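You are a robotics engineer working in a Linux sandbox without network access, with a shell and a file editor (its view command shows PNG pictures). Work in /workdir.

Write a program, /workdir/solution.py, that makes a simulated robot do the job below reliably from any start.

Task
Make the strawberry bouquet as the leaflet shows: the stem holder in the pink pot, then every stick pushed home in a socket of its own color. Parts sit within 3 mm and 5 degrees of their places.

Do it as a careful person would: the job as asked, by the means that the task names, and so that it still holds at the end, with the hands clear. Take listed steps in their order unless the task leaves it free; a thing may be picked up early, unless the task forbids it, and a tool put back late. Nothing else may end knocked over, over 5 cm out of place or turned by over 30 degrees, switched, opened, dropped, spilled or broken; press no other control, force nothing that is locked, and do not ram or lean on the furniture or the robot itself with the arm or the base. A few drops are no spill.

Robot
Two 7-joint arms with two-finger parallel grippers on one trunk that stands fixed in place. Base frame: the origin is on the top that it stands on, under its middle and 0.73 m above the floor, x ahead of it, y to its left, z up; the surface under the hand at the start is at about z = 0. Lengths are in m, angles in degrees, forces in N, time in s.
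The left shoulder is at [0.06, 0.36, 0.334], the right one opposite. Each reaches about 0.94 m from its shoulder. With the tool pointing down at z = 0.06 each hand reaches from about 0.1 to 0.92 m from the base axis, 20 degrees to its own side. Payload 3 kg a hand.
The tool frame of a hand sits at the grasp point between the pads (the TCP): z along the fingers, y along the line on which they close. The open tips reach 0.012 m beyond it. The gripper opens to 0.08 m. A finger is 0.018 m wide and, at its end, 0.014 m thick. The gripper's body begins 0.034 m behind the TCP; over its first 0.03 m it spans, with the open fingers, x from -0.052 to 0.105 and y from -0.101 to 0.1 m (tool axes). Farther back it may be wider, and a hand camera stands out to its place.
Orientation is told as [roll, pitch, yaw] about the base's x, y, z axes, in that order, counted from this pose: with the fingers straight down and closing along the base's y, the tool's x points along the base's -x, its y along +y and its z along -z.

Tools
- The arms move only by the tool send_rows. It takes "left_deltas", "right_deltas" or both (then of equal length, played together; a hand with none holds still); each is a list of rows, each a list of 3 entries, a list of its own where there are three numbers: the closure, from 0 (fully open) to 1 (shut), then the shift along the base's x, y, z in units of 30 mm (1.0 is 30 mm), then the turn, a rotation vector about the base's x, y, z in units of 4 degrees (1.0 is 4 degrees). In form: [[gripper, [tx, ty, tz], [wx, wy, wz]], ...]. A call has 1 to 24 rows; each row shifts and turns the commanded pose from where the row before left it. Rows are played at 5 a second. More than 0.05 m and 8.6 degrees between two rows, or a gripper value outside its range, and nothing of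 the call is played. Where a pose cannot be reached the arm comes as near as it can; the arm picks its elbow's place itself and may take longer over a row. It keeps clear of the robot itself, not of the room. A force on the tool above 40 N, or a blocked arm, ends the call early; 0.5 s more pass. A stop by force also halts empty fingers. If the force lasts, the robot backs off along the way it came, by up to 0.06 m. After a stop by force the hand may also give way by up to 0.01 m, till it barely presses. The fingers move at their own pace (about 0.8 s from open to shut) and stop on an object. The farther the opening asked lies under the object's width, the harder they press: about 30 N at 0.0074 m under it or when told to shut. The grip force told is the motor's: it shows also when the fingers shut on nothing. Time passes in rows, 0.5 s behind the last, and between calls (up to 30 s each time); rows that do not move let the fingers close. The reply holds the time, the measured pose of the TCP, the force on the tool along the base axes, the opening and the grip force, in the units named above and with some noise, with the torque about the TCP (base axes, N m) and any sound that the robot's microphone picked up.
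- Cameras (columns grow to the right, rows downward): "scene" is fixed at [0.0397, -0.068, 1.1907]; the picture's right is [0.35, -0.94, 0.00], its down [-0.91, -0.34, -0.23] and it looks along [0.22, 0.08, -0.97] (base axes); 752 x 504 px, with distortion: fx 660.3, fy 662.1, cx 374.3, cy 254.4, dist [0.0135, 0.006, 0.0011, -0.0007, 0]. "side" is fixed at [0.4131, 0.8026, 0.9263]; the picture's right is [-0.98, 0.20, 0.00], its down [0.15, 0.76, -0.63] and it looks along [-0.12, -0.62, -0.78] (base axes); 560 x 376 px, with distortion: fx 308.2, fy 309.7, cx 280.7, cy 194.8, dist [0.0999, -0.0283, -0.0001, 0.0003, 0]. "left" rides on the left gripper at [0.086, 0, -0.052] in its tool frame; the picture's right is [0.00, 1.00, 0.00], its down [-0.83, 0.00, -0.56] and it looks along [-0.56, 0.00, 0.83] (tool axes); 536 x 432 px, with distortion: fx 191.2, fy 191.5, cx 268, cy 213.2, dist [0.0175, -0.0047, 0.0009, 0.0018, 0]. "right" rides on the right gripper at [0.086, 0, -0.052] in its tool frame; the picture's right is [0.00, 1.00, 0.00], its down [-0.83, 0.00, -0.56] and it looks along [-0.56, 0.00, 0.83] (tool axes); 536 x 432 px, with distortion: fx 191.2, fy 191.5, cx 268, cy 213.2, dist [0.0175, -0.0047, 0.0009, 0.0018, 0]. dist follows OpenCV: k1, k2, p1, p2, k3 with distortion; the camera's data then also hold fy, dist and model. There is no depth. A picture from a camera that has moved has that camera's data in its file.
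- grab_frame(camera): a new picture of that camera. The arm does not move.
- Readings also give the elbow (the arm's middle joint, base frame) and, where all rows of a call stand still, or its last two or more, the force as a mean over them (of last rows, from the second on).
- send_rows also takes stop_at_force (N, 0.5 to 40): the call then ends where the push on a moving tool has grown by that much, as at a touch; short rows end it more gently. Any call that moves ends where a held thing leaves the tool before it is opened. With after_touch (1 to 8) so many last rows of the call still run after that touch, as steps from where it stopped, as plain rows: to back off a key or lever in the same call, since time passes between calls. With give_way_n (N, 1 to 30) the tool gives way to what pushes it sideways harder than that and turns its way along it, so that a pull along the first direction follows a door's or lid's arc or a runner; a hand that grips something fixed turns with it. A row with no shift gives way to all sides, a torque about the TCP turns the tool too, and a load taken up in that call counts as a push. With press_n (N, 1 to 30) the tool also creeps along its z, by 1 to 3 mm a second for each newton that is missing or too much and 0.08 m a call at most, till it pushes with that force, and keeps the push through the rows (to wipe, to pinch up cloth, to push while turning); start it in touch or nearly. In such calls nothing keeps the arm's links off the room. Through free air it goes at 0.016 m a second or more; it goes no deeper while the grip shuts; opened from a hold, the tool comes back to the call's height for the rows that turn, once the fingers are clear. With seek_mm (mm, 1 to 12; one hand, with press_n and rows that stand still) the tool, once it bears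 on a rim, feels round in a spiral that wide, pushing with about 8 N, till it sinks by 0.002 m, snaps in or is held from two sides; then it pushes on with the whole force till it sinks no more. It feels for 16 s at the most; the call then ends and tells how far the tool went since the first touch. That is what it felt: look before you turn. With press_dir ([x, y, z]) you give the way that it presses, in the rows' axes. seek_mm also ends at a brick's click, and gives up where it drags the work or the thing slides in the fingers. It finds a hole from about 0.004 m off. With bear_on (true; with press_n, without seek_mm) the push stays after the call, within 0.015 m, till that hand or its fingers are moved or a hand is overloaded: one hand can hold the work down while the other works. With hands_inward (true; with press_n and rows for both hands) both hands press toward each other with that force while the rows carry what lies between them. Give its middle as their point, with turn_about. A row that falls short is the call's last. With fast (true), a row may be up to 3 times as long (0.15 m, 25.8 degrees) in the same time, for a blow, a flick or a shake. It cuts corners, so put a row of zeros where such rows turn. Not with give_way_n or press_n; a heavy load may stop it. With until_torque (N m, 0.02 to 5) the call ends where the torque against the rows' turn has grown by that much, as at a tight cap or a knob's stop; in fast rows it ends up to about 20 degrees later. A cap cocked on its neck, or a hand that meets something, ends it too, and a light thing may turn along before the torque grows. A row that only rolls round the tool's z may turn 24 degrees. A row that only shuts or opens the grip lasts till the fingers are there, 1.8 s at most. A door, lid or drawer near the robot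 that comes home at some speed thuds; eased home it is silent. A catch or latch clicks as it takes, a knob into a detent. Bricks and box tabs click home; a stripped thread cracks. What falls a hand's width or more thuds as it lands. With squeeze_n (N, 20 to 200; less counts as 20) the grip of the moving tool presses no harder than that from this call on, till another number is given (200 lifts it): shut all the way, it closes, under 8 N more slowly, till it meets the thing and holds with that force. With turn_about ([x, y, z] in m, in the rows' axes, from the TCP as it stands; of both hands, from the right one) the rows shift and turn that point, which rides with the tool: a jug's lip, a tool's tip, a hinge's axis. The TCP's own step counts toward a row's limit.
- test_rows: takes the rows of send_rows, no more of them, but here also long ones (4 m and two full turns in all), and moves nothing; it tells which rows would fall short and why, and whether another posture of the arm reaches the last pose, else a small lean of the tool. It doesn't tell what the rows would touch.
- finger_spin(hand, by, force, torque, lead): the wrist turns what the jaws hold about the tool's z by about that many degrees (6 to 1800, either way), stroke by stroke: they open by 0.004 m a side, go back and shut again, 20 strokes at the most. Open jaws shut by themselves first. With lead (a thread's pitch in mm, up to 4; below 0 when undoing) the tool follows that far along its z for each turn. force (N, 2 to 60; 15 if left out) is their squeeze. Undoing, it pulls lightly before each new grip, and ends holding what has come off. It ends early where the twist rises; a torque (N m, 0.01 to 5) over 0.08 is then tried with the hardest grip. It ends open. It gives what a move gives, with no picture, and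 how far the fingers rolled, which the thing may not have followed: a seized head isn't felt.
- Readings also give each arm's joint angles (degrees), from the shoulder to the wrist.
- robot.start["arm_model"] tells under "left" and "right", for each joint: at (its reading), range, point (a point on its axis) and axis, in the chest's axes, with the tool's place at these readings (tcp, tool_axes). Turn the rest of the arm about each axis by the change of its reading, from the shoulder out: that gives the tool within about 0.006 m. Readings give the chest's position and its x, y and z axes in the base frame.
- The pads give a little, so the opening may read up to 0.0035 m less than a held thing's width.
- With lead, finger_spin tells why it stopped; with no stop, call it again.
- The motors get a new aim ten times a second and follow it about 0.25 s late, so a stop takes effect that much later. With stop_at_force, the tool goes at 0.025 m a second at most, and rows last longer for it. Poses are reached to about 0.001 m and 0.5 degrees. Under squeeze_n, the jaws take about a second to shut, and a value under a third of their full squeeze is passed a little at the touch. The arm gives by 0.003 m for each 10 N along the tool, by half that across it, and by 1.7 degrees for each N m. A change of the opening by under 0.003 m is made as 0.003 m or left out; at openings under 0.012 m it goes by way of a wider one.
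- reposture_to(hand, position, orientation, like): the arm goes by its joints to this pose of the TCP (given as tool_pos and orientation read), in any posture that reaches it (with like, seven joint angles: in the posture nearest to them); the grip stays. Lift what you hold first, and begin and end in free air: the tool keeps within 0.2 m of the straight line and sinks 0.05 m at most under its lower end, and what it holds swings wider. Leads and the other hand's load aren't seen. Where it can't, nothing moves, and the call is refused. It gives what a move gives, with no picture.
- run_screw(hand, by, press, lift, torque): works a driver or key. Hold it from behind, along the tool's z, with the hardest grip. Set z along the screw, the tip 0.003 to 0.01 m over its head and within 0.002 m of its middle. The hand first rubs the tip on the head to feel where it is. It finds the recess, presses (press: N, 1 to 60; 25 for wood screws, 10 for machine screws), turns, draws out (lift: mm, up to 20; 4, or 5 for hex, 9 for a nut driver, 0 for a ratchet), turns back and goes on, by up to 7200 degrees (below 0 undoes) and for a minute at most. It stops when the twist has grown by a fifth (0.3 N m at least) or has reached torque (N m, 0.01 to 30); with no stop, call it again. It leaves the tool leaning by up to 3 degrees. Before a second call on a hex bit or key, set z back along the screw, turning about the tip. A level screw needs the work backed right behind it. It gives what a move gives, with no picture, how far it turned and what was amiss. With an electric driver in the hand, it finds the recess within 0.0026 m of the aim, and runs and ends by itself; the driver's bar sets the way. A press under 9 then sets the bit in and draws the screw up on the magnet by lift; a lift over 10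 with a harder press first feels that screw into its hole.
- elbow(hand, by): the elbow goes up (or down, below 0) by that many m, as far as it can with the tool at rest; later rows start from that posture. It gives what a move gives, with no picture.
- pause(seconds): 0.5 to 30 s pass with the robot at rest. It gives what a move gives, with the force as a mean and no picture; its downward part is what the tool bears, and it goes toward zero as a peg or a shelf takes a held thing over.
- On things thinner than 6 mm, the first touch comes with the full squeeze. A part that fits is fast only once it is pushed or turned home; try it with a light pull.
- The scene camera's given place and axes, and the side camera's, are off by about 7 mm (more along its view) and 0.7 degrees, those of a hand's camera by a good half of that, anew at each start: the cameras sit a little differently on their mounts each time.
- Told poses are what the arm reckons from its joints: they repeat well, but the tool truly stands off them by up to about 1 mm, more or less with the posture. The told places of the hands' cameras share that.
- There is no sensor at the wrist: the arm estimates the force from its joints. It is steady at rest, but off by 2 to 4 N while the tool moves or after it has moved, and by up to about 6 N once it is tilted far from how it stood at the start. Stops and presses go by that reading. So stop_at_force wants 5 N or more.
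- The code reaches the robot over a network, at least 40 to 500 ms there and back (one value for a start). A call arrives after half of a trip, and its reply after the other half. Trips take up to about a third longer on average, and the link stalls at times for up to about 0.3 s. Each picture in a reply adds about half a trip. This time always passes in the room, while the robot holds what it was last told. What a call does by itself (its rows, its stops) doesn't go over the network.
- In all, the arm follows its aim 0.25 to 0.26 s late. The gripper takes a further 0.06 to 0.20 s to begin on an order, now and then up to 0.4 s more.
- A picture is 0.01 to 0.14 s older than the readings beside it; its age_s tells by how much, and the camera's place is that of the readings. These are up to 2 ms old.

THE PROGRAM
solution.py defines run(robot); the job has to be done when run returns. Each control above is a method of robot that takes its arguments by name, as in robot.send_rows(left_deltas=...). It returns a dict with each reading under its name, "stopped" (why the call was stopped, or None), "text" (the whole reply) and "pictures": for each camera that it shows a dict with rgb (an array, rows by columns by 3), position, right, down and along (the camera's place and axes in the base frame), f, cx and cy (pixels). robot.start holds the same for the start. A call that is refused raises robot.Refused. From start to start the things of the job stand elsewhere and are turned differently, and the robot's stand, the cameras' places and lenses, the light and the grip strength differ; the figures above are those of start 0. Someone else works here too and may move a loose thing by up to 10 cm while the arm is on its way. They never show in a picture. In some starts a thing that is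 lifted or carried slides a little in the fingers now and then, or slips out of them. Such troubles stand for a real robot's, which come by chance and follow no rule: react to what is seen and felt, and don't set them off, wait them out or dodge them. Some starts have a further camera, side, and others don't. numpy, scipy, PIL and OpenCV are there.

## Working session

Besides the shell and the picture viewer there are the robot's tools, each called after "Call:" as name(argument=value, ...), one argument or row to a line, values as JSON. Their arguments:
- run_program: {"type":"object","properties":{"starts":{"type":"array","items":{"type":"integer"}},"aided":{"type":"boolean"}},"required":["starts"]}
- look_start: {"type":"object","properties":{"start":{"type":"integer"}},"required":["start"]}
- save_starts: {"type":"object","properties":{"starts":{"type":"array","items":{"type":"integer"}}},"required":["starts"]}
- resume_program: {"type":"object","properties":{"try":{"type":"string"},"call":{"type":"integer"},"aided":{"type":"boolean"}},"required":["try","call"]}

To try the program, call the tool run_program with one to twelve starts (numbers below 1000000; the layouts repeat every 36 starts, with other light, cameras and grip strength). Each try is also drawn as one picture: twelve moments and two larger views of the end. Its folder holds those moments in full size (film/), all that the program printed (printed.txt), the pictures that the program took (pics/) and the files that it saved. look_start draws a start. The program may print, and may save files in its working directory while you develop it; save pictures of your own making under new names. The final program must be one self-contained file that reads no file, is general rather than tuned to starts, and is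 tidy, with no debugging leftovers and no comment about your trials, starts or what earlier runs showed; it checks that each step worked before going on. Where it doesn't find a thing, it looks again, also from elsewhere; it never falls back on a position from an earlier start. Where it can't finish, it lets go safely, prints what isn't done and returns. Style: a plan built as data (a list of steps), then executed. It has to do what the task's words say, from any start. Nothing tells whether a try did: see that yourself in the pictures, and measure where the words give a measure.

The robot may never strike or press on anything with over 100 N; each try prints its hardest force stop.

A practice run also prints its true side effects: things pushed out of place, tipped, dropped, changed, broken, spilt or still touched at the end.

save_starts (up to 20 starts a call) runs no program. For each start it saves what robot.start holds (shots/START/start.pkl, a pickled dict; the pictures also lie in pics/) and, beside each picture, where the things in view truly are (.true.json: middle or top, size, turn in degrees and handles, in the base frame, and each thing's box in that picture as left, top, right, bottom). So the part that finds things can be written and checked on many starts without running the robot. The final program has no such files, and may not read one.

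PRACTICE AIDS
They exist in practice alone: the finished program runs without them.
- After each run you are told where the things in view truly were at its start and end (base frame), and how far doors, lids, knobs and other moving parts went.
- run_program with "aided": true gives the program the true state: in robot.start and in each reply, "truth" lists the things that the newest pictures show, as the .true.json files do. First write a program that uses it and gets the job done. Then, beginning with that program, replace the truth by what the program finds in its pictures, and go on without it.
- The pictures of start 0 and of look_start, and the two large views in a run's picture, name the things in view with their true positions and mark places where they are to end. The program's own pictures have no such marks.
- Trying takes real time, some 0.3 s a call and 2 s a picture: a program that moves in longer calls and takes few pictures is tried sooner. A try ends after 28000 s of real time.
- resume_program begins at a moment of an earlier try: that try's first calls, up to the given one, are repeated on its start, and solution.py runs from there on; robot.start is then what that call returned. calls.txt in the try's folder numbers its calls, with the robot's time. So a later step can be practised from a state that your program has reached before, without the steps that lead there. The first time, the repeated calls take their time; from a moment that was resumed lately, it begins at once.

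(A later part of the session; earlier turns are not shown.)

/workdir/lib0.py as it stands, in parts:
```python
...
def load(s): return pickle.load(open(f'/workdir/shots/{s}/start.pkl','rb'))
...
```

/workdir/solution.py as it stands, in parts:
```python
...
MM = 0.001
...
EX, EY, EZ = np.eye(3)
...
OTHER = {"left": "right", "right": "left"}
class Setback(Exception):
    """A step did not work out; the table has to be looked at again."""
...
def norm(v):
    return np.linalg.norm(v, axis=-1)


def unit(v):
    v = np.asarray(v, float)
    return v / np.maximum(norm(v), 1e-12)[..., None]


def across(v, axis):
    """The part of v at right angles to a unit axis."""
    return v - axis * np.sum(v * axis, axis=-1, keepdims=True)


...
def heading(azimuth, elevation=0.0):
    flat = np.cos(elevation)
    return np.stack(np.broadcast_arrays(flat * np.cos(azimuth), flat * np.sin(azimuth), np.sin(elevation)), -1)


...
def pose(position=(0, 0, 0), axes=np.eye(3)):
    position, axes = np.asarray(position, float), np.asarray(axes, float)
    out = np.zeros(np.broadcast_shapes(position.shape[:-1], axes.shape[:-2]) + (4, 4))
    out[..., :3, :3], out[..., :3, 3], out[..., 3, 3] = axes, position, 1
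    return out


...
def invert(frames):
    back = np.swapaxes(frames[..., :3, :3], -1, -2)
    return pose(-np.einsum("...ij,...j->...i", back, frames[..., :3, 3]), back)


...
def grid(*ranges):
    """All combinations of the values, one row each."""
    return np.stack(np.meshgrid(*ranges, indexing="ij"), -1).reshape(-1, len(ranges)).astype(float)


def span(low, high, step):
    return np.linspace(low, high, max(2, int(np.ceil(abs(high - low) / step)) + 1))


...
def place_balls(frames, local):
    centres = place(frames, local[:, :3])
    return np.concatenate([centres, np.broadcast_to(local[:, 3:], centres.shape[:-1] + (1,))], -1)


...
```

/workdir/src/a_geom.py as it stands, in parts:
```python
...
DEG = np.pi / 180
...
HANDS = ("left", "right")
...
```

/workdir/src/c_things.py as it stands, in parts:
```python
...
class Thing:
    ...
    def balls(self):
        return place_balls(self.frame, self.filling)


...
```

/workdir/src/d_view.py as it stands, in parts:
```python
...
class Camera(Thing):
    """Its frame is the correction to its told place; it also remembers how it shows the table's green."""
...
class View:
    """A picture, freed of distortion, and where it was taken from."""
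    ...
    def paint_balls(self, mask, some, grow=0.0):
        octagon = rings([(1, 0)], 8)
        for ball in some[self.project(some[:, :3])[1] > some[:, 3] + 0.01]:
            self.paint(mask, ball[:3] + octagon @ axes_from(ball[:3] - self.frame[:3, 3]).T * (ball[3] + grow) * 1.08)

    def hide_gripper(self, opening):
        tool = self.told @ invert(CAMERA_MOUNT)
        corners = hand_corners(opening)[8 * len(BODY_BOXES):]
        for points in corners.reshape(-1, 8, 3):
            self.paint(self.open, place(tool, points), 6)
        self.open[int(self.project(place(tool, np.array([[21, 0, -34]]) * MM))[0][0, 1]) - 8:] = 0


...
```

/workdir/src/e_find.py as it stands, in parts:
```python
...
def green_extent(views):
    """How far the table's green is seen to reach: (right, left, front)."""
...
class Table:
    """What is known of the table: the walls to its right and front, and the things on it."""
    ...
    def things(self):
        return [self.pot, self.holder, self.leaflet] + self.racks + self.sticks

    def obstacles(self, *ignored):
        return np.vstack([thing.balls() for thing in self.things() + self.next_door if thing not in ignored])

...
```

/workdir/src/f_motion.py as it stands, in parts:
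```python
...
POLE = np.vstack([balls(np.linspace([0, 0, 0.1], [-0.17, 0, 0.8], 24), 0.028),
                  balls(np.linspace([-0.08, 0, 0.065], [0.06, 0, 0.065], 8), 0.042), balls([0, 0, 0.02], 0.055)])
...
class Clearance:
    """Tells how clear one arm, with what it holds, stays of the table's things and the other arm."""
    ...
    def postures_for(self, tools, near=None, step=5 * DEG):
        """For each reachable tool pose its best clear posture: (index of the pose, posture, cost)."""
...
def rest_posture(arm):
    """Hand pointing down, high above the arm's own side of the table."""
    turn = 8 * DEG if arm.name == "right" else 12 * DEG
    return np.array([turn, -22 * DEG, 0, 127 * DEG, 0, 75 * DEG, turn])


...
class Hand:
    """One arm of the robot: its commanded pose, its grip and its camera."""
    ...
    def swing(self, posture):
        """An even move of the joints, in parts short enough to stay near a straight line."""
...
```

```bash
cd /workdir && cat src/f_motion.py dev/env.py dev/t_find.py dev/all_find.sh dev/survey0.py
```

```text
# ---------------------------------------------------------------------------- keeping clear

POLE = np.vstack([balls(np.linspace([0, 0, 0.1], [-0.17, 0, 0.8], 24), 0.028),
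                  balls(np.linspace([-0.08, 0, 0.065], [0.06, 0, 0.065], 8), 0.042), balls([0, 0, 0.02], 0.055)])
LINK_MARGIN = 15 * MM


class Clearance:
    """Tells how clear one arm, with what it holds, stays of the table's things and the other arm."""

    def __init__(self, arm, table, things, opening, other_arm=None, held=None):
        self.arm, self.table, self.opening, self.held = arm, table, opening, held
        self.things = things
        self.bulky = np.vstack([POLE] if other_arm is None else [POLE, other_arm])
        self.tree = cKDTree(things[:, :3])
        self.corners = hand_corners(opening)

    def near(self, points, reach):
        low, high = points.reshape(-1, 3).min(0) - reach, points.reshape(-1, 3).max(0) + reach
        things = np.vstack([self.things, self.bulky])
        return things[((things[:, :3] > low - things[:, 3:]) & (things[:, :3] < high + things[:, 3:])).all(1)]

    def to_things(self, some):
        distance, index = self.tree.query(some[..., :3], k=2, distance_upper_bound=some[..., 3].max() + 0.07)
        radius = np.append(self.things[:, 3], 0)[index]
        return np.minimum((distance - radius).min(-1) - some[..., 3], 0.05).min(-1)

    def hand(self, tools, way_in=0.0, shut_to=None):
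        """Gaps of the fingers and of the gripper's body."""
        corners = place(tools, self.corners)
        fingers, body = hand_gaps(tools, self.opening, self.near(corners, 0.04 + way_in), way_in, shut_to)
        fixed, split = self.table.fixed_gap(corners), 8 * len(BODY_BOXES)
        return np.minimum(fingers, fixed[:, split:].min(1)), np.minimum(body, fixed[:, :split].min(1))

    def load(self, tools):
        """Gap of the held thing."""
        if self.held is None:
            return np.ones(len(tools))
        held = place_balls(tools, self.held)
        fixed = (self.table.fixed_gap(held[..., :3]) - held[..., 3]).min(-1)
        return np.minimum(np.minimum(self.to_things(held), ball_gap(held, self.bulky)), fixed)

    def links(self, postures):
        """Gap of the arm's links, less the margin that they need."""
        frames = self.arm.frames(postures)
        links = self.arm.link_balls(frames)
        moving = links[:, LINK_OF_BALL >= 2]
        hand = place_balls(frames[:, 7], BODY_BALLS[::2] if self.held is None
                           else np.vstack([BODY_BALLS[::2], self.held[::3]]))
        trunk = np.concatenate([links[:, LINK_OF_BALL <= 1], np.broadcast_to(self.arm.foot, (len(links), 3, 4))], 1)
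        return np.min([self.to_things(moving), ball_gap(moving, self.bulky),
                       (self.table.fixed_gap(moving[..., :3]) - moving[..., 3]).min(-1),
                       ball_gap(np.concatenate([links[:, -9:], hand], 1), trunk) + 8 * MM,
                       ball_gap(hand, links[:, 9:17])], 0) - LINK_MARGIN

    def free(self, postures):
        """The least of all gaps, for postures in free air."""
        tools = self.arm.tool(postures)
        return np.min([*self.hand(tools), self.load(tools), self.links(postures) + LINK_MARGIN], 0)

    def postures_for(self, tools, near=None, step=5 * DEG):
        """For each reachable tool pose its best clear posture: (index of the pose, posture, cost)."""
        index, postures = self.arm.solve(tools, step)
        cost = self.arm.strain(postures)
        if near is not None:
            cost = cost + 0.05 * ((postures - near) ** 2).sum(1)
        order = np.lexsort((cost, index))
        index, postures, cost = index[order], postures[order], cost[order]
        rank = np.arange(len(index)) - np.searchsorted(index, index)
        keep, unsolved = np.zeros(len(index), bool), np.ones(len(index), bool)
        for tried in (rank < 2, (rank >= 2) & (rank % 3 == 1) & (rank < 60)):
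            tried = np.nonzero(tried & unsolved)[0]
            if len(tried):
                gap = self.links(postures[tried])
                keep[tried] = gap > 0
                cost[tried] += np.exp(-np.maximum(gap, 0) / 0.01)
                unsolved = ~np.isin(index, index[keep])
        order = np.lexsort((cost, index))
        order = order[keep[order]]
        best = order[np.unique(index[order], return_index=True)[1]]
        return index[best], postures[best], cost[best]

    def route(self, start, goal, margin=0.022):
        """Waypoints, the goal last, between which the joints can move evenly; None if none are found."""
        ends = np.array([start, goal])
        end_gaps, end_balls = np.maximum(self.free(ends), 0), self.probes(ends)

        def passable(a, b):
            length = norm(np.diff(self.probes(np.linspace(a, b, 5)), axis=0)).max(-1).sum()
            postures = np.linspace(a, b, int(length / 0.02) + 3)
            for some in (postures[2:-1:4], postures[1:-1]):
                if len(some):
                    away = norm(self.probes(some)[:, None] - end_balls).max(-1)
                    needed = np.minimum((0.8 * end_gaps - MM + 0.15 * away).min(1), margin)
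                    if (self.free(some) < needed).any():
                        return False
            return True

        if passable(start, goal):
            return [goal]
        random = np.random.default_rng(0)
        trees = [[(start, None)], [(goal, None)]]
        raised = [self.follow_up(end, height) for height in (0.06, 0.13) for end in ends]
        samples = [q for q in raised if q is not None] + [rest_posture(self.arm)]
        for attempt in range(260):
            if attempt < len(samples):
                sample = samples[attempt]
            else:
                centre = (start + (goal - start) * random.random(7), ends[attempt % 2], samples[-1])[attempt % 3]
                sample = np.clip(centre + random.normal(0, random.uniform(0.1, 0.7), 7),
                                 self.arm.low + 5 * DEG, self.arm.high - 5 * DEG)
            if self.free(sample[None])[0] < (0.005 if attempt < len(samples) else margin):
                continue
            joined = 0
            for tree in trees:
                nearest = np.argsort([norm(node - sample) for node, _ in tree])[:2]
                parent = next((i for i in nearest if passable(tree[i][0], sample)), None)
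                if parent is not None:
                    tree.append((sample, parent))
                    joined += 1
            if joined == 2:
                path = self.branch(trees[0])[::-1] + self.branch(trees[1])[1:]
                short = [0]
                while short[-1] < len(path) - 1:
                    short.append(next(j for j in range(len(path) - 1, short[-1], -1)
                                      if j == short[-1] + 1 or passable(path[short[-1]], path[j])))
                return [path[j] for j in short[1:]]
        return None

    def probes(self, postures):
        """A few points of the arm, to measure how far it moves."""
        frames = self.arm.frames(postures)
        tips = place(frames[:, 7], np.array([[0, 0, 0.1], [0.1, 0, -0.06], [0, 0.1, -0.06], [0, -0.1, -0.06]]))
        return np.concatenate([frames[:, 3:5, :3, 3], tips], 1)

    def follow_up(self, posture, height):
        trail = self.arm.follow(posture, shifted(self.arm.tool(posture), EZ * height), step=0.03)
        return None if trail is None else trail[-1]

    @staticmethod
    def branch(tree):
        nodes, index = [], len(tree) - 1
        while index is not None:
            node, index = tree[index]
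            nodes.append(node)
        return nodes


def rest_posture(arm):
    """Hand pointing down, high above the arm's own side of the table."""
    turn = 8 * DEG if arm.name == "right" else 12 * DEG
    return np.array([turn, -22 * DEG, 0, 127 * DEG, 0, 75 * DEG, turn])


# ---------------------------------------------------------------------------- driving the robot

class Hand:
    """One arm of the robot: its commanded pose, its grip and its camera."""

    def __init__(self, driver, name):
        self.driver, self.name = driver, name
        self.arm = Arm(name, driver.robot.start)
        self.aim = self.tool
        self.closure = 1 - self.opening / FULL_OPENING
        self.lens_error = np.zeros(6)

    def reading(self, key):
        return np.array(self.driver.readings[f"{self.name}_{key}"], float)

    @property
    def tool(self):
        turn = Rotation.from_euler("xyz", self.reading("orientation"), degrees=True)
        return pose(self.reading("tool_pos"), turn.as_matrix() @ TOOL_DOWN)

    @property
    def posture(self):
        return self.reading("joint angles") * DEG * self.arm.sense

    @property
    def opening(self):
        return float(self.reading("opening"))

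    def balls(self):
        return self.arm.balls(self.posture, self.opening)

    def send(self, rows, **options):
        rows = [[float(np.clip(self.closure, 0, 1)), (shift / 0.03).tolist(), (turn / (4 * DEG)).tolist()]
                for shift, turn in rows]
        return self.driver.call("send_rows", **{f"{self.name}_deltas": rows}, **options)

    def move(self, goal, step=0.015, **options):
        """A straight move.  Returns why it stopped early, or None."""
        start = self.aim
        shift, turn = offset(start, goal)
        count = int(np.ceil(max(norm(shift) / step, norm(turn) / (5 * DEG), 1)))
        for first in range(0, count, 24):
            stopped = self.send([(shift / count, turn / count)] * min(24, count - first), **options)
            if stopped:
                share = (self.tool[:3, 3] - start[:3, 3]) @ shift / max(shift @ shift, 1e-12)
                self.aim = between(start, goal, share) if "row's line" in stopped else self.tool
                return stopped
        self.aim = goal
        return None

    def grip(self, opening, squeeze=200):
        self.closure = 1 - opening / FULL_OPENING
        return self.send([(np.zeros(3), np.zeros(3))], squeeze_n=squeeze)

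    def swing(self, posture):
        """An even move of the joints, in parts short enough to stay near a straight line."""
        start = self.posture
        for parts in range(1, 12):
            steps = np.linspace(start, posture, 8 * parts + 1)
            points = self.arm.tool(steps)[:, :3, 3]
            arcs = np.array([points[8 * i:8 * i + 9] for i in range(parts)])
            bulge = norm(arcs - np.linspace(arcs[:, 0], arcs[:, -1], 9, axis=1)).max()
            dip = (arcs[:, [0, -1], 2].min(1) - arcs[..., 2].min(1)).max()
            if bulge < 0.08 and dip < 0.025 and np.abs(posture - start).max() < parts * 100 * DEG:
                break
        for target in steps[8::8]:
            tool = self.arm.tool(target)
            turn = Rotation.from_matrix(tool[:3, :3] @ TOOL_DOWN).as_euler("xyz", degrees=True)
            stopped = self.driver.call("reposture_to", hand=self.name, position=tool[:3, 3].tolist(),
                                       orientation=turn.tolist(), like=(target / DEG * self.arm.sense).tolist())
            self.aim = self.tool if stopped else tool
            if stopped:
                return stopped
            if np.abs(self.posture - target).max() > 15 * DEG:
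                return "the arm took another posture"
        return None


class Driver:
    def __init__(self, robot):
        self.robot, self.readings = robot, robot.start
        self.hands = {name: Hand(self, name) for name in HANDS}

    def call(self, control, **arguments):
        try:
            self.readings = getattr(self.robot, control)(**arguments)
        except self.robot.Refused as refusal:
            return f"refused: {refusal}"
        return self.readings["stopped"]
import sys,time,pickle,glob; sys.path.insert(0,'/workdir')
from lib0 import truth
from mont import mont
for _f in sorted(glob.glob('/workdir/src/*.py')): exec(compile(open(_f).read(),_f,'exec'))
np.set_printoptions(precision=3,suppress=True,linewidth=170)
def survey_views(k):
    st,out=pickle.load(open(f'/workdir/data/{k}.pkl','rb'))
    cams={h:Camera() for h in('left','right','scene','side')}; V=[]
    arms={h:Arm(h,st) for h in HANDS}
    for h,p,r in out:
        v=View(p,cams[h]); v.rgb=cv2.undistort(p['rgb'],v.lens,p['dist']); v.name=h
        if h in HANDS:
            v.hide_gripper(r[h+'_opening'])
            for a in arms.values():
                b=a.balls(np.array(r[a.name+'_joint angles'])*DEG*a.sense,.08)
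                v.paint_balls(v.open,b if a.name!=h else b[:15])
            v.paint_balls(v.open,POLE)
        V.append(v)
    return st,[v for v in V if v.name in HANDS],cams,[v for v in V if v.name not in HANDS]
def draw(v,things,scale=2,reach=2,gain=1.3):
    im=cv2.resize(np.clip(v.rgb[...,::-1]*gain*(.6+.4*v.open[...,None]),0,255).astype('u1'),None,fx=scale,fy=scale,interpolation=cv2.INTER_CUBIC)
    for t in things:
        S=sight(v,t,reach);P,N,o,tr=[np.concatenate([getattr(x,a) for x in S]) for a in('points','normals','offsets','trust')]; px=v.project(place(t.frame,P))[0]
        for p,n,oo,x in zip(px,N,o,tr):
            q=np.clip((p+.5)*scale-.5,-999,9999).round().astype(int)
            cv2.circle(im,(int(q[0]),int(q[1])),1 if scale>1.5 else 0,(0,255,0) if x>.5 and abs(oo)<1 else (0,255,255) if x>.5 else (255,60,0),-1)
    return im
exec(open('/workdir/dev/env.py').read())
def compare(k,T):
    TT=truth(k%36); out=[]
    for name,t in(('pink pot',T.pot),('stem holder',T.holder)):
        c=[x for x in TT if x['name']==name][0]; out.append('%s %s'%(name[:4],np.round((t.position-c['centre'])[:2]*1e3,1)))
    out.append('yaw %.1f'%((np.degrees(np.arctan2(T.holder.frame[1,0],T.holder.frame[0,0]))-c['yaw']+45)%90-45))
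    E=[]
    for x in TT:
        if 'skewer' in x['name'] or 'heart' in x['name']:
            S=[s for s in T.sticks if x['name'].startswith(s.kind.name)]
            D=[s.tip+s.axis*x['size'][2]/2-x['centre'] for s in S]
            if not S: out.append('MISSING '+x['name']); continue
            i=np.argmin(norm(np.array(D))); tilt=np.degrees(np.arccos(S[i].axis[2]))
            E.append(list(D[i]*1e3)+[tilt-x['tilt'],D[i]@S[i].axis*1e3])
            if norm(D[i])>.0035 or abs(tilt-x['tilt'])>4: out.append('BAD %s %s %s tilt %.0f/%d'%(x['name'][:5],x['centre'],np.round(D[i]*1e3),tilt,x['tilt']))
    E=np.array(E); print(k,len(T.sticks),'stand %.2f/%.2f'%(min([1]+[s.score for s in T.sticks if s.standing]),max([0]+[c for n,c in T.rest if n>.3])),'loose %.2f/%.2f'%(min([1]+[s.score for s in T.sticks if not s.standing]),max([0]+[c for n,c in T.rest if n<.3])),'med',np.round(np.median(E,0),1),'sd',np.round(E.std(0),1),*out)
if __name__=='__main__':
  for k in map(int,sys.argv[1:]):
    st,V,cams,_=survey_views(k); t=time.time()
    try: T=read_table(V,True)
    except Setback as e: print(k,e); continue
    print('%.0fs'%(time.time()-t),end=' ');compare(k,T); 0 and print('    %.1fs'%(time.time()-t),[np.round(np.concatenate(offset(pose(),cams[h].frame))/leeway(1,1),1).tolist() for h in HANDS],'walls %.3f %.3f %.3f'%(T.right,T.left,T.front),'leaflet',T.leaflet.position)
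    pickle.dump(dict(walls=(T.right,T.left,T.front),pot=T.pot.frame,holder=T.holder.frame,racks=[r.frame for r in T.racks],leaflet=T.leaflet.frame,sticks=[(KINDS.index(s.kind),s.frame,s.racked) for s in T.sticks],cams={h:cams[h].frame for h in HANDS},wobble=[v.wobble.frame for v in V]),open(f'/workdir/data/T{k}.pkl','wb'))
  mont([draw(V[i],T.things(),1.7) for i in(4,6,9,10)],'/workdir/v/a.png',2)
export OMP_NUM_THREADS=1; cd /workdir; python3 dev/t_find.py 0 1 2 3 4 5 6 > /tmp/a.txt & python3 dev/t_find.py 7 8 9 10 11 12 > /tmp/b.txt; wait; cat /tmp/a.txt /tmp/b.txt
class T0:
    wall=-.53;front=.72
    def fixed_gap(s,P): return np.min([P[...,2],P[...,1]-s.wall,s.front-P[...,0]],0)
def camera_tool(at,target,yaw):
    along=unit(np.array(target)-at); down=unit(across(heading(yaw),along))
    return pose(at,np.stack([np.cross(down,along),down,along],1))@invert(CAMERA_MOUNT)
VIEWS={'left':[((.42,.52,.30),(.44,.56,0),-10),((.28,.48,.30),(.28,.50,0),20),((.27,.31,.29),(.27,.31,0),0),((.42,.30,.30),(.43,.30,0),-50),((.40,.12,.30),(.42,.12,0),-80),((.24,.14,.29),(.24,.14,0),-30),((.33,.0,.29),(.35,0,0),30)],
'right':[((.42,-.37,.30),(.44,-.43,0),10),((.27,-.36,.30),(.27,-.40,0),0),((.24,-.20,.29),(.24,-.20,0),25),((.42,-.20,.30),(.43,-.20,0),60),((.39,-.02,.30),(.42,.0,0),90),((.22,-.04,.29),(.22,-.04,0),40),((.33,.08,.29),(.37,.08,0),-20)]}
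def run(robot):
    import pickle,time
    d=Driver(robot); out=[]
    b=np.vstack([H.balls() for H in d.hands.values()]);T0.wall=min(-.53,(b[:,1]-b[:,3]).min()-.005);T0.front=max(.72,(b[:,0]+b[:,3]).max()+.005)
    things=np.vstack([balls(grid(span(.22,.42,.02),span(-.52,.5,.02),[.155]),.01),balls([[x,y,(x-.47)*1.5] for x in span(.47,.65,.02) for y in span(-.4,.35,.02)],.01)])
    def go(h,q):
        H=d.hands[h];c=Clearance(H.arm,T0(),things,.08,d.hands[OTHER[h]].balls())
        r=c.route(H.posture,q)
        if r is None: print('no route',h); return False
        for w in r:
            s=H.swing(w)
            if s: print('STOP',s)
        return True
    for h in HANDS: go(h,rest_posture(d.hands[h].arm))
    for h in HANDS:
        H=d.hands[h]
        for at,tg,yaw in VIEWS[h]:
            c=Clearance(H.arm,T0(),things,.08,d.hands[OTHER[h]].balls())
            T=camera_tool(np.array(at),tg,yaw*DEG)
            i,q,_=c.postures_for(T[None],H.posture)
            if not len(i) or c.free(q)[0]<.005: print('no posture',h,at,len(i) and c.free(q)); continue
            if go(h,q[0]) and type(robot).__name__!='Fake': 
                g=robot.grab_frame(camera=h);out.append((h,g['pictures'][h],dict({k:v for k,v in d.readings.items() if k not in('pictures','truth')},truth=g.get('truth'))))
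        go(h,rest_posture(H.arm))
    if type(robot).__name__!='Fake':
        for c in robot.start['pictures']:
            if c in HANDS: continue
            g=robot.grab_frame(camera=c);out.append((c,g['pictures'][c],dict({k:v for k,v in d.readings.items() if k not in('pictures','truth')},truth=g.get('truth'))))
        pickle.dump((robot.start,out),open('survey.pkl','wb'))
```

View /workdir/start0/pics/000_scene.png

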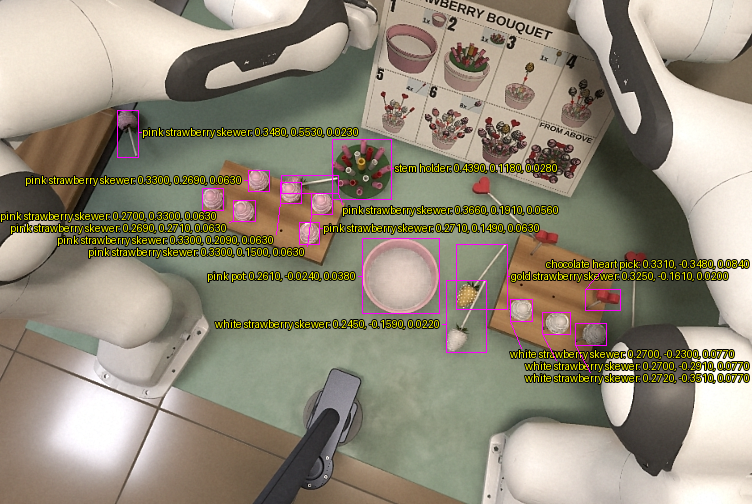

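```bash
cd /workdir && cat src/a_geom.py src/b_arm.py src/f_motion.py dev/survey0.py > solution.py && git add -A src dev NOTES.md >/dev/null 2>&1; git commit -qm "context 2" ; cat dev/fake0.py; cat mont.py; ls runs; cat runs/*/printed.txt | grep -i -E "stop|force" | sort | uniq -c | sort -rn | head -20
```

```text
import sys,time; sys.path.insert(0,'/workdir')
from lib0 import load
exec(open('solution.py').read())
class Fake:
    fake=1
    class Refused(Exception): pass
    def __init__(s,k): s.start=load(k); s.r=dict(s.start); s.n=0
    def reposture_to(s,hand,position,orientation,like):
        s.r=dict(s.r); s.r[hand+'_tool_pos']=position; s.r[hand+'_orientation']=orientation; s.r[hand+'_joint angles']=like; s.n+=1; print(hand,np.round(position,2),np.round(like)); return s.r
t=time.time();f=Fake(23);run(f);print(f.n,time.time()-t)
import sys,cv2,numpy as np,os
def mont(files,out,cols=3,scale=1.0,crop=None,label=True):
    ims=[]
    for f in files:
        im=cv2.imread(f) if isinstance(f,str) else f
        if crop: im=im[crop[1]:crop[3],crop[0]:crop[2]]
        im=cv2.resize(im,None,fx=scale,fy=scale,interpolation=cv2.INTER_CUBIC if scale>1 else cv2.INTER_AREA)
        if label and isinstance(f,str): cv2.putText(im,os.path.basename(f)[:-4],(4,14),0,0.5,(0,255,255),1)
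        ims.append(im)
    h=max(i.shape[0] for i in ims);w=max(i.shape[1] for i in ims)
    ims=[cv2.copyMakeBorder(i,0,h-i.shape[0],0,w-i.shape[1],0) for i in ims]
    while len(ims)%cols: ims.append(np.zeros_like(ims[0]))
    cv2.imwrite(out,np.vstack([np.hstack(ims[i:i+cols]) for i in range(0,len(ims),cols)]))
if __name__=='__main__':
    out,cols,scale=sys.argv[1],int(sys.argv[2]),float(sys.argv[3]); a=sys.argv[4:]; crop=None
    if ',' in a[0]: crop=[int(x) for x in a[0].split(',')]; a=a[1:]
    mont(a,out,cols,scale,crop)
002_start1
004_start21
005_start21
006_start21
007_start0
007_start1
007_start2
008_start2
009_start0
009_start1
009_start10
009_start11
009_start12
009_start3
009_start4
009_start5
009_start6
009_start7
009_start8
009_start9
010_start21
      2 stops so far: 1
      2 right_grip_force: 0.0
      2 left_grip_force: 41.2
      2 left_grip_force: 0.2
      2 left_grip_force: 0.0
      1 {'stopped': None, 'time_s': 63.8, 'left_tool_pos': [0.29, 0.126, 0.2541], 'left_orientation': [-9.6, -29.0, -54.1], 'left_force': [0.6, 1.5, 1.3], 'left_moment': [-0.31, 0.15, -0.13], 'left_opening': 0.0317, 'left_grip_force': 0.1, 'left_joint angles': [-15.3, -82.3, 59.7, 173.6, 89.6, 82.8, -69.6], 'left_elbow': [-0.218, 0.21, 0.4172], 'left hand out of reach, approached as far as the arm can': 'row 12 (row 12: joint 4 at its end (1 is at the shoulder); short by 0.013 m and 6.0 degrees)', 'right_tool_pos': [0.2558, -0.0404, 0.2416], 'right_orientation': [0.0, 0.1, -0.3], 'right_force': [0.2, 1.0, -1.0], 'right_moment': [-0.12, 0.01, -0.01], 'right_opening': 0.0302, 'right_grip_force': 19.3, 'right_joint angles': [82.8, -24.8, -25.5, 156.5, -14.2, 47.1, 69.5], 'right_elbow': [0.0871, -0.429, 0.6521], "left joints allow a turn about the tool's z of": [140.0, -180.0],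 'chest position': [0.0, -0.0, 0.3339], 'chest axes': [[1.0, 0.0, 0.0], [0.0, 1.0, 0.0], [0.0, 0.0, 1.0]], 'hardest press of base, trunk or arm so far': '479 N', 'stops so far': 1}
      1 {'stopped': None, 'text': 'every row is in reach', 'every row is in reach': '', 'truth': [{'name': 'pink pot', 'centre': [0.256, -0.04, 0.038], 'size': [0.132, 0.13, 0.076], 'yaw': 114.0, 'tilt': 0, 'foot_top_z': [0.0, 0.076]}, {'name': 'stem holder', 'centre': [0.422, 0.064, 0.028], 'size': [0.109, 0.109, 0.055], 'yaw': -87.0, 'tilt': 0, 'foot_top_z': [0.0, 0.055]}, {'name': 'gold strawberry skewer', 'centre': [0.329, -0.29, 0.077], 'size': [0.034, 0.034, 0.143], 'yaw': 121.0, 'tilt': 1, 'foot_top_z': [0.006, 0.149]}, {'name': 'white strawberry skewer', 'centre': [0.27, -0.23, 0.077], 'size': [0.034, 0.034, 0.143], 'yaw': 175.0, 'tilt': 1, 'foot_top_z': [0.006, 0.149]}, {'name': 'white strawberry skewer', 'centre': [0.27, -0.291, 0.077], 'size': [0.034, 0.034, 0.143], 'yaw': 18.0, 'tilt': 1, 'foot_top_z': [0.006, 0.149]}, {'name': 'white strawberry skewer', 'centre': [0.272, -0.351, 0.077], 'size': [0.034, 0.034, 0.143], 'yaw': -60.0, 'tilt': 2, 'foot_top_z': [0.006, 0.149]}, {'name': 'white strawberry skewer', 'centre': [0.253, -0.168, 0.022], 'size': [0.034, 0.034, 0.143], 'yaw': -30.0, 'tilt': 100, 'foot_top_z': [-0.011, 0.056]}, {'name': 'pink strawberry skewer', 'centre': [0.25, 0.351, 0.063], 'size': [0.035, 0.034, 0.115], 'yaw': -111.0, 'tilt': 1, 'foot_top_z': [0.006, 0.121]}, {'name': 'pink strawberry skewer', 'centre': [0.255, 0.293, 0.063], 'size': [0.035, 0.034, 0.115], 'yaw': -95.0, 'tilt': 1, 'foot_top_z': [0.005, 0.121]}, {'name': 'pink strawberry skewer', 'centre': [0.258, 0.231, 0.063], 'size': [0.035, 0.034, 0.115], 'yaw': 150.0, 'tilt': 1, 'foot_top_z': [0.006, 0.121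]}, {'name': 'pink strawberry skewer', 'centre': [0.26, 0.171, 0.063], 'size': [0.035, 0.034, 0.115], 'yaw': -3.0, 'tilt': 1, 'foot_top_z': [0.006, 0.121]}, {'name': 'pink strawberry skewer', 'centre': [0.31, 0.356, 0.063], 'size': [0.035, 0.034, 0.115], 'yaw': 134.0, 'tilt': 1, 'foot_top_z': [0.006, 0.121]}, {'name': 'pink strawberry skewer', 'centre': [0.313, 0.294, 0.063], 'size': [0.035, 0.034, 0.115], 'yaw': -126.0, 'tilt': 1, 'foot_top_z': [0.006, 0.121]}, {'name': 'pink strawberry skewer', 'centre': [0.315, 0.236, 0.063], 'size': [0.035, 0.034, 0.115], 'yaw': -81.0, 'tilt': 1, 'foot_top_z': [0.005, 0.121]}, {'name': 'pink strawberry skewer', 'centre': [0.274, 0.081, 0.023], 'size': [0.035, 0.034, 0.115], 'yaw': -74.0, 'tilt': 104, 'foot_top_z': [-0.011, 0.056]}, {'name': 'chocolate heart pick', 'centre': [0.331, -0.348, 0.084], 'size': [0.036, 0.012, 0.156], 'yaw': 92.0, 'tilt': 1, 'foot_top_z': [0.006, 0.163]}], 'pictures': {}}
      1 stopped in row 9 (left hand): the force on the tool changed by as much as was asked; the commanded pose now lies on the row's line, as far along as the tool got
      1 stopped in row 6 (right hand): the force on the tool changed by as much as was asked; the commanded pose now lies on the row's line, as far along as the tool got
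      1 right_grip_force: 20.0
      1 right_grip_force: 19.7
      1 right_grip_force: 18.6
      1 right_grip_force: 14.4
      1 right_grip_force: 0.1
      1 right_force: [2.4, 0.6, -0.8]
      1 right_force: [0.6, -1.2, 26.7]
      1 right_force: [0.4, 1.0, -1.2]
      1 right_force: [-1.6, -0.2, -0.1]
      1 right_force: [-0.8, 0.4, -1.6]
      1 right_force: [-0.8, 0.3, -1.6]bash: git: command not found
```

```bash
cd /workdir && cat > dev/t_walls.py <<'EOF'
exec(open('/workdir/dev/env.py').read())
from lib0 import load
for k in range(36):
    st=load(k); V=[]
    arms={h:Arm(h,st) for h in HANDS}
    B={h:a.balls(np.array(st[h+'_joint angles'])*DEG*a.sense,.08) for h,a in arms.items()}
    for h,p in st['pictures'].items():
        v=View(p,Camera())
        if h in HANDS: v.hide_gripper(.08)
        for a in HANDS: v.paint_balls(v.open,B[a] if a!=h else B[a][:15])
        v.paint_balls(v.open,POLE); V.append(v)
    b=np.vstack(list(B.values()))
    try: T=pickle.load(open(f'data/T{k}.pkl','rb')); w=np.array(T['walls']); lf=T['leaflet'][:2,3]
    except: w=lf=''
    print(k,len(V),np.array(green_extent(V)),w,lf,'arm %.2f %.2f'%((b[:,1]-b[:,3]).min(),(b[:,0]+b[:,3]).max()),st['left_tool_pos'][2],st['right_tool_pos'][2])
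EOF
python3 dev/t_walls.py
```

```text
0 4 [-0.664  0.592  0.744] [-0.664  0.588  0.752] [ 0.525 -0.059] arm -0.49 0.67 0.2993 0.3794
1 4 [-0.66   0.588  0.744] [-0.664  0.584  0.752] [ 0.529 -0.035] arm -0.49 0.70 0.3288 0.3424
2 4 [-0.744  0.476  0.736] [-0.752  0.48   0.74 ] [ 0.516 -0.104] arm -0.49 0.54 0.3767 0.3287
3 4 [-0.66   0.576  0.74 ] [-0.664  0.58   0.744] [ 0.516 -0.082] arm -0.49 0.68 0.3348 0.3019
4 4 [-0.656  0.58   0.752] [-0.66   0.58   0.744] [ 0.519 -0.051] arm -0.49 0.60 0.3425 0.3544
5 4 [-0.76   0.484  0.744] [-0.76   0.488  0.748] [ 0.506 -0.255] arm -0.53 0.60 0.302 0.3671
6 4 [-0.648  0.584  0.744] [-0.652  0.584  0.744] [0.522 0.068] arm -0.49 0.68 0.3747 0.3488
7 4 [-0.712  0.532  0.74 ] [-0.712  0.532  0.744] [ 0.523 -0.095] arm -0.49 0.70 0.3594 0.3992
8 4 [-0.548  0.684  0.74 ] [-0.552  0.688  0.748] [0.526 0.1  ] arm -0.48 0.62 0.3775 0.3812
9 4 [-0.564  0.68   0.744] [-0.564  0.68   0.748] [0.537 0.047] arm -0.48 0.54 0.3715 0.3104
10 4 [-0.66   0.588  0.74 ] [-0.66   0.588  0.752] [ 0.531 -0.022] arm -0.49 0.64 0.3369 0.3553
11 4 [-0.644  0.576  0.74 ] [-0.648  0.58   0.74 ] [ 0.537 -0.049] arm -0.49 0.63 0.3316 0.3013
12 4 [-0.664  0.588  0.748] [-0.66   0.588  0.752] [ 0.525 -0.014] arm -0.49 0.70 0.3679 0.3926
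13 4 [-0.648  0.58   0.744]   arm -0.49 0.71 0.3895 0.3749
14 4 [-0.66   0.58   0.744]   arm -0.49 0.70 0.3368 0.3071
15 4 [-0.64   0.58   0.744]   arm -0.49 0.61 0.3074 0.3032
16 4 [-0.648  0.58   0.736]   arm -0.49 0.60 0.403 0.4068
17 4 [-0.656  0.58   0.74 ]   arm -0.57 0.65 0.3646 0.2951
18 4 [-0.636  0.576  0.744]   arm -0.49 0.58 0.3046 0.2996
19 4 [-0.6    0.628  0.692]   arm -0.46 0.61 0.3389 0.3589
20 4 [-0.66   0.58   0.748]   arm -0.49 0.68 0.306 0.3558
21 4 [-0.664  0.572  0.744]   arm -0.49 0.65 0.3035 0.3532
22 4 [-0.72   0.524  0.752]   arm -0.49 0.66 0.3485 0.3244
23 4 [-0.756  0.484  0.744]   arm -0.60 0.67 0.3389 0.3442
24 4 [-0.66   0.58   0.748]   arm -0.49 0.67 0.364 0.332
25 4 [-0.748  0.484  0.748]   arm -0.54 0.68 0.3805 0.3895
26 4 [-0.652  0.576  0.74 ]   arm -0.49 0.66 0.3914 0.2993
27 4 [-0.524  0.672  0.74 ]   arm -0.48 0.74 0.4034 0.3199
28 4 [-0.756  0.472  0.748]   arm -0.52 0.62 0.3542 0.3628
29 4 [-0.672  0.58   0.76 ]   arm -0.49 0.62 0.3286 0.3416
30 4 [-0.656  0.568  0.74 ]   arm -0.49 0.66 0.3494 0.4002
31 4 [-0.556  0.668  0.74 ]   arm -0.48 0.54 0.3825 0.3918
32 4 [-0.66   0.576  0.744]   arm -0.49 0.66 0.3406 0.3039
33 4 [-0.668  0.572  0.74 ]   arm -0.49 0.64 0.3421 0.3833
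34 4 [-0.664  0.576  0.748]   arm -0.49 0.63 0.3311 0.3261
35 4 [-0.656  0.584  0.748]   arm -0.49 0.65 0.3969 0.3613
```

```bash
cd /workdir && python3 - <<'EOF'
import re
s=open('src/f_motion.py').read()
s=s.replace("""        self.lens_error = np.zeros(6)
""","""        self.held = None  # the thing in the fingers, with its frame in the tool's
""")
s=s.replace("""        return self.arm.balls(self.posture, self.opening)
""","""        own = self.arm.balls(self.posture, self.opening)
        return own if self.held is None else np.vstack([own, place_balls(self.tool, self.held.balls())])
""")
i=s.index("class Driver:")
s=s[:i].rstrip()+"\n\n\n"
open('src/f_motion.py','w').write(s)
s=open('src/e_find.py').read()
s=s.replace("""        return [self.pot, self.holder, self.leaflet] + self.racks + self.sticks
""","""        return [thing for thing in (self.pot, self.holder, self.leaflet) if thing] + self.racks + self.sticks
""")
s=s.replace("""    @property
    def seated(self):""","""    def unseen(self):
        \"\"\"A roof over the room that things may take up wherever they stand.\"\"\"
        foot = self.front - 0.275
        roof = grid(span(0.22, foot - 0.05, 0.02), span(self.right + 0.1, self.left, 0.02), [0.155])
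        slope = grid(span(foot, self.front - 0.09, 0.015), span(self.right + 0.2, self.left - 0.2, 0.02), [0])
        return balls(np.vstack([roof, slope + np.outer(slope[:, 0] - foot, 1.5 * EZ)]), 0.01)

    @property
    def seated(self):""")
open('src/e_find.py','w').write(s)
EOF
cat > src/g_work.py <<'EOF'
# Where each hand's camera stands in a survey: x, y and which way it is turned.
STATIONS = {"left": [(0.42, 0.53, -10), (0.28, 0.49, 20), (0.27, 0.31, 0), (0.42, 0.30, -50), (0.41, 0.12, -80),
                     (0.24, 0.14, -30), (0.34, 0.0, 30)],
            "right": [(0.42, -0.40, 10), (0.27, -0.38, 0), (0.24, -0.20, 25), (0.42, -0.20, 60), (0.41, -0.01, 90),
                      (0.22, -0.04, 40), (0.35, 0.08, -20)]}
SURVEY_HEIGHT = 0.295


def aimed_cameras(spots, target, yaws):
    """Tool poses that put the camera on the spots, looking at the target."""
    along = unit(target - spots)
    down = unit(across(heading(yaws), along))
    return pose(spots, np.stack([np.cross(down, along), down, along], -1)) @ invert(CAMERA_MOUNT)


class Workplace:
    """The robot, together with what it knows of the table."""

    def __init__(self, robot):
        self.robot, self.readings = robot, robot.start
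        self.hands = {name: Hand(self, name) for name in HANDS}
        self.cameras = {name: Camera() for name in robot.start["pictures"]}
        self.random = np.random.default_rng(0)
        self.table = Table(*green_extent([self.view_of(*named) for named in robot.start["pictures"].items()]))
        self.views = []

    def call(self, control, **arguments):
        try:
            self.readings = getattr(self.robot, control)(**arguments)
        except self.robot.Refused as refusal:
            return f"refused: {refusal}"
        return self.readings["stopped"]

    def other(self, hand):
        return self.hands[OTHER[hand.name]]

    def view_of(self, camera, picture):
        view = View(picture, self.cameras[camera])
        view.paint_balls(view.open, POLE)
        for hand in self.hands.values():
            body = hand.arm.balls(hand.posture, hand.opening)
            if hand.name == camera:
                view.hide_gripper(hand.opening)
            view.paint_balls(view.open, body[:15] if hand.name == camera else body)
        return view

    def look(self, hand):
        return self.view_of(hand.name, self.robot.grab_frame(camera=hand.name)["pictures"][hand.name])

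    def clearance(self, hand, things=None):
        return Clearance(hand.arm, self.table, self.table.obstacles() if things is None else things, hand.opening,
                         self.other(hand).balls(), hand.held and hand.held.balls())

    def travel(self, hand, posture, things=None):
        if np.abs(hand.posture - posture).max() < 0.5 * DEG:
            return
        route = self.clearance(hand, things).route(hand.posture, posture)
        if route is None:
            raise Setback(f"the {hand.name} hand has no clear way")
        for waypoint in route:
            stopped = hand.swing(waypoint)
            if stopped:
                raise Setback(f"the {hand.name} hand was held up: {stopped}")

    def look_from(self, hand, spot, target, yaw, things):
        """A picture from the nearest viewpoint that can be reached, or None."""
        toward_middle = -np.sign(spot[1])
        changes = grid([0, -0.04], np.array([0, 0.05, 0.1]) * toward_middle, [0, 0.03, 0.06, 0.1, 0.15, 0.2],
                       np.array([0, -25, 25, -55, 55, -90, 90]) * DEG)
        tools = aimed_cameras(spot + changes[:, :3], target, yaw + changes[:, 3])
        clear = self.clearance(hand, things)
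        roomy = np.nonzero(np.min([*clear.hand(tools), clear.load(tools)], 0) > 12 * MM)[0]
        index, postures, cost = clear.postures_for(tools[roomy], hand.posture, 10 * DEG)
        changes = changes[roomy[index]]
        for posture in postures[np.argsort(0.5 * cost + 15 * norm(changes[:, :3]) + 0.5 * np.abs(changes[:, 3]))[:3]]:
            if clear.route(hand.posture, posture) is not None:
                self.travel(hand, posture, things)
                return self.look(hand)
        return None

    def survey_views(self):
        things, views = np.vstack([self.table.obstacles(), self.table.unseen()]), []
        for hand in self.hands.values():
            self.travel(hand, rest_posture(hand.arm))
        for hand in self.hands.values():
            for x, y, yaw in STATIONS[hand.name] + self.random.uniform(-1, 1, (7, 3)) * [0.02, 0.02, 20]:
                views.append(self.look_from(hand, np.array([x, y, SURVEY_HEIGHT]), np.array([x, y, 0]), yaw * DEG, things))
            self.travel(hand, rest_posture(hand.arm), things)
        return [view for view in views if view]


EOF
cat > dev/survey1.py <<'EOF'
def run(robot):
    import pickle
    out=[]
    class W(Workplace):
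        def look(self,hand):
            g=robot.grab_frame(camera=hand.name);out.append((hand.name,g['pictures'][hand.name],{k:v for k,v in self.readings.items() if k not in('pictures','truth')}))
            return 1
    w=W(robot); w.survey_views(); print(len(out))
    if type(robot).__name__!='Fake': pickle.dump((robot.start,out),open('survey.pkl','wb'))
EOF
cat > dev/fake0.py <<'EOF'
import sys,time; sys.path.insert(0,'/workdir')
from lib0 import load
exec(open('solution.py').read())
class Fake:
    class Refused(Exception): pass
    def __init__(s,k): s.start=load(k); s.r=dict(s.start); s.n=0
    def reposture_to(s,hand,position,orientation,like):
        s.r=dict(s.r); s.r[hand+'_tool_pos']=position; s.r[hand+'_orientation']=orientation; s.r[hand+'_joint angles']=like; s.n+=1; return s.r
    def grab_frame(s,camera):
        T=pose(s.r[camera+'_tool_pos'],Rotation.from_euler('xyz',s.r[camera+'_orientation'],degrees=True).as_matrix()@TOOL_DOWN)@CAMERA_MOUNT
        s.log.append(np.round(T[2,3],2)); return s.start
for k in map(int,sys.argv[1:]):
    t=time.time();f=Fake(k);f.log=[]
    try: run(f)
    except Setback as e: print(e)
    print(k,f.n,'%.1f'%(time.time()-t),*f.log)
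EOF
cat src/*.py dev/survey1.py > solution.py; python3 dev/fake0.py 0 8 17 19 23 27 28
```

```text
14
0 22 0.7 0.29 0.3 0.3 0.3 0.29 0.3 0.29 0.29 0.3 0.3 0.29 0.29 0.29 0.29
14
8 22 0.7 0.29 0.3 0.3 0.3 0.29 0.3 0.29 0.29 0.3 0.3 0.29 0.29 0.29 0.29
14
17 22 0.7 0.29 0.3 0.3 0.3 0.29 0.3 0.29 0.29 0.3 0.3 0.29 0.29 0.29 0.29
14
19 25 0.7 0.29 0.3 0.3 0.3 0.29 0.3 0.29 0.29 0.3 0.3 0.32 0.29 0.29 0.29
14
23 22 0.7 0.29 0.3 0.3 0.3 0.29 0.3 0.29 0.29 0.3 0.3 0.29 0.29 0.29 0.29
14
27 22 0.7 0.29 0.3 0.3 0.3 0.29 0.3 0.29 0.29 0.3 0.3 0.29 0.29 0.29 0.29
14
28 22 0.7 0.29 0.3 0.3 0.3 0.29 0.3 0.29 0.29 0.3 0.3 0.29 0.29 0.29 0.29
```

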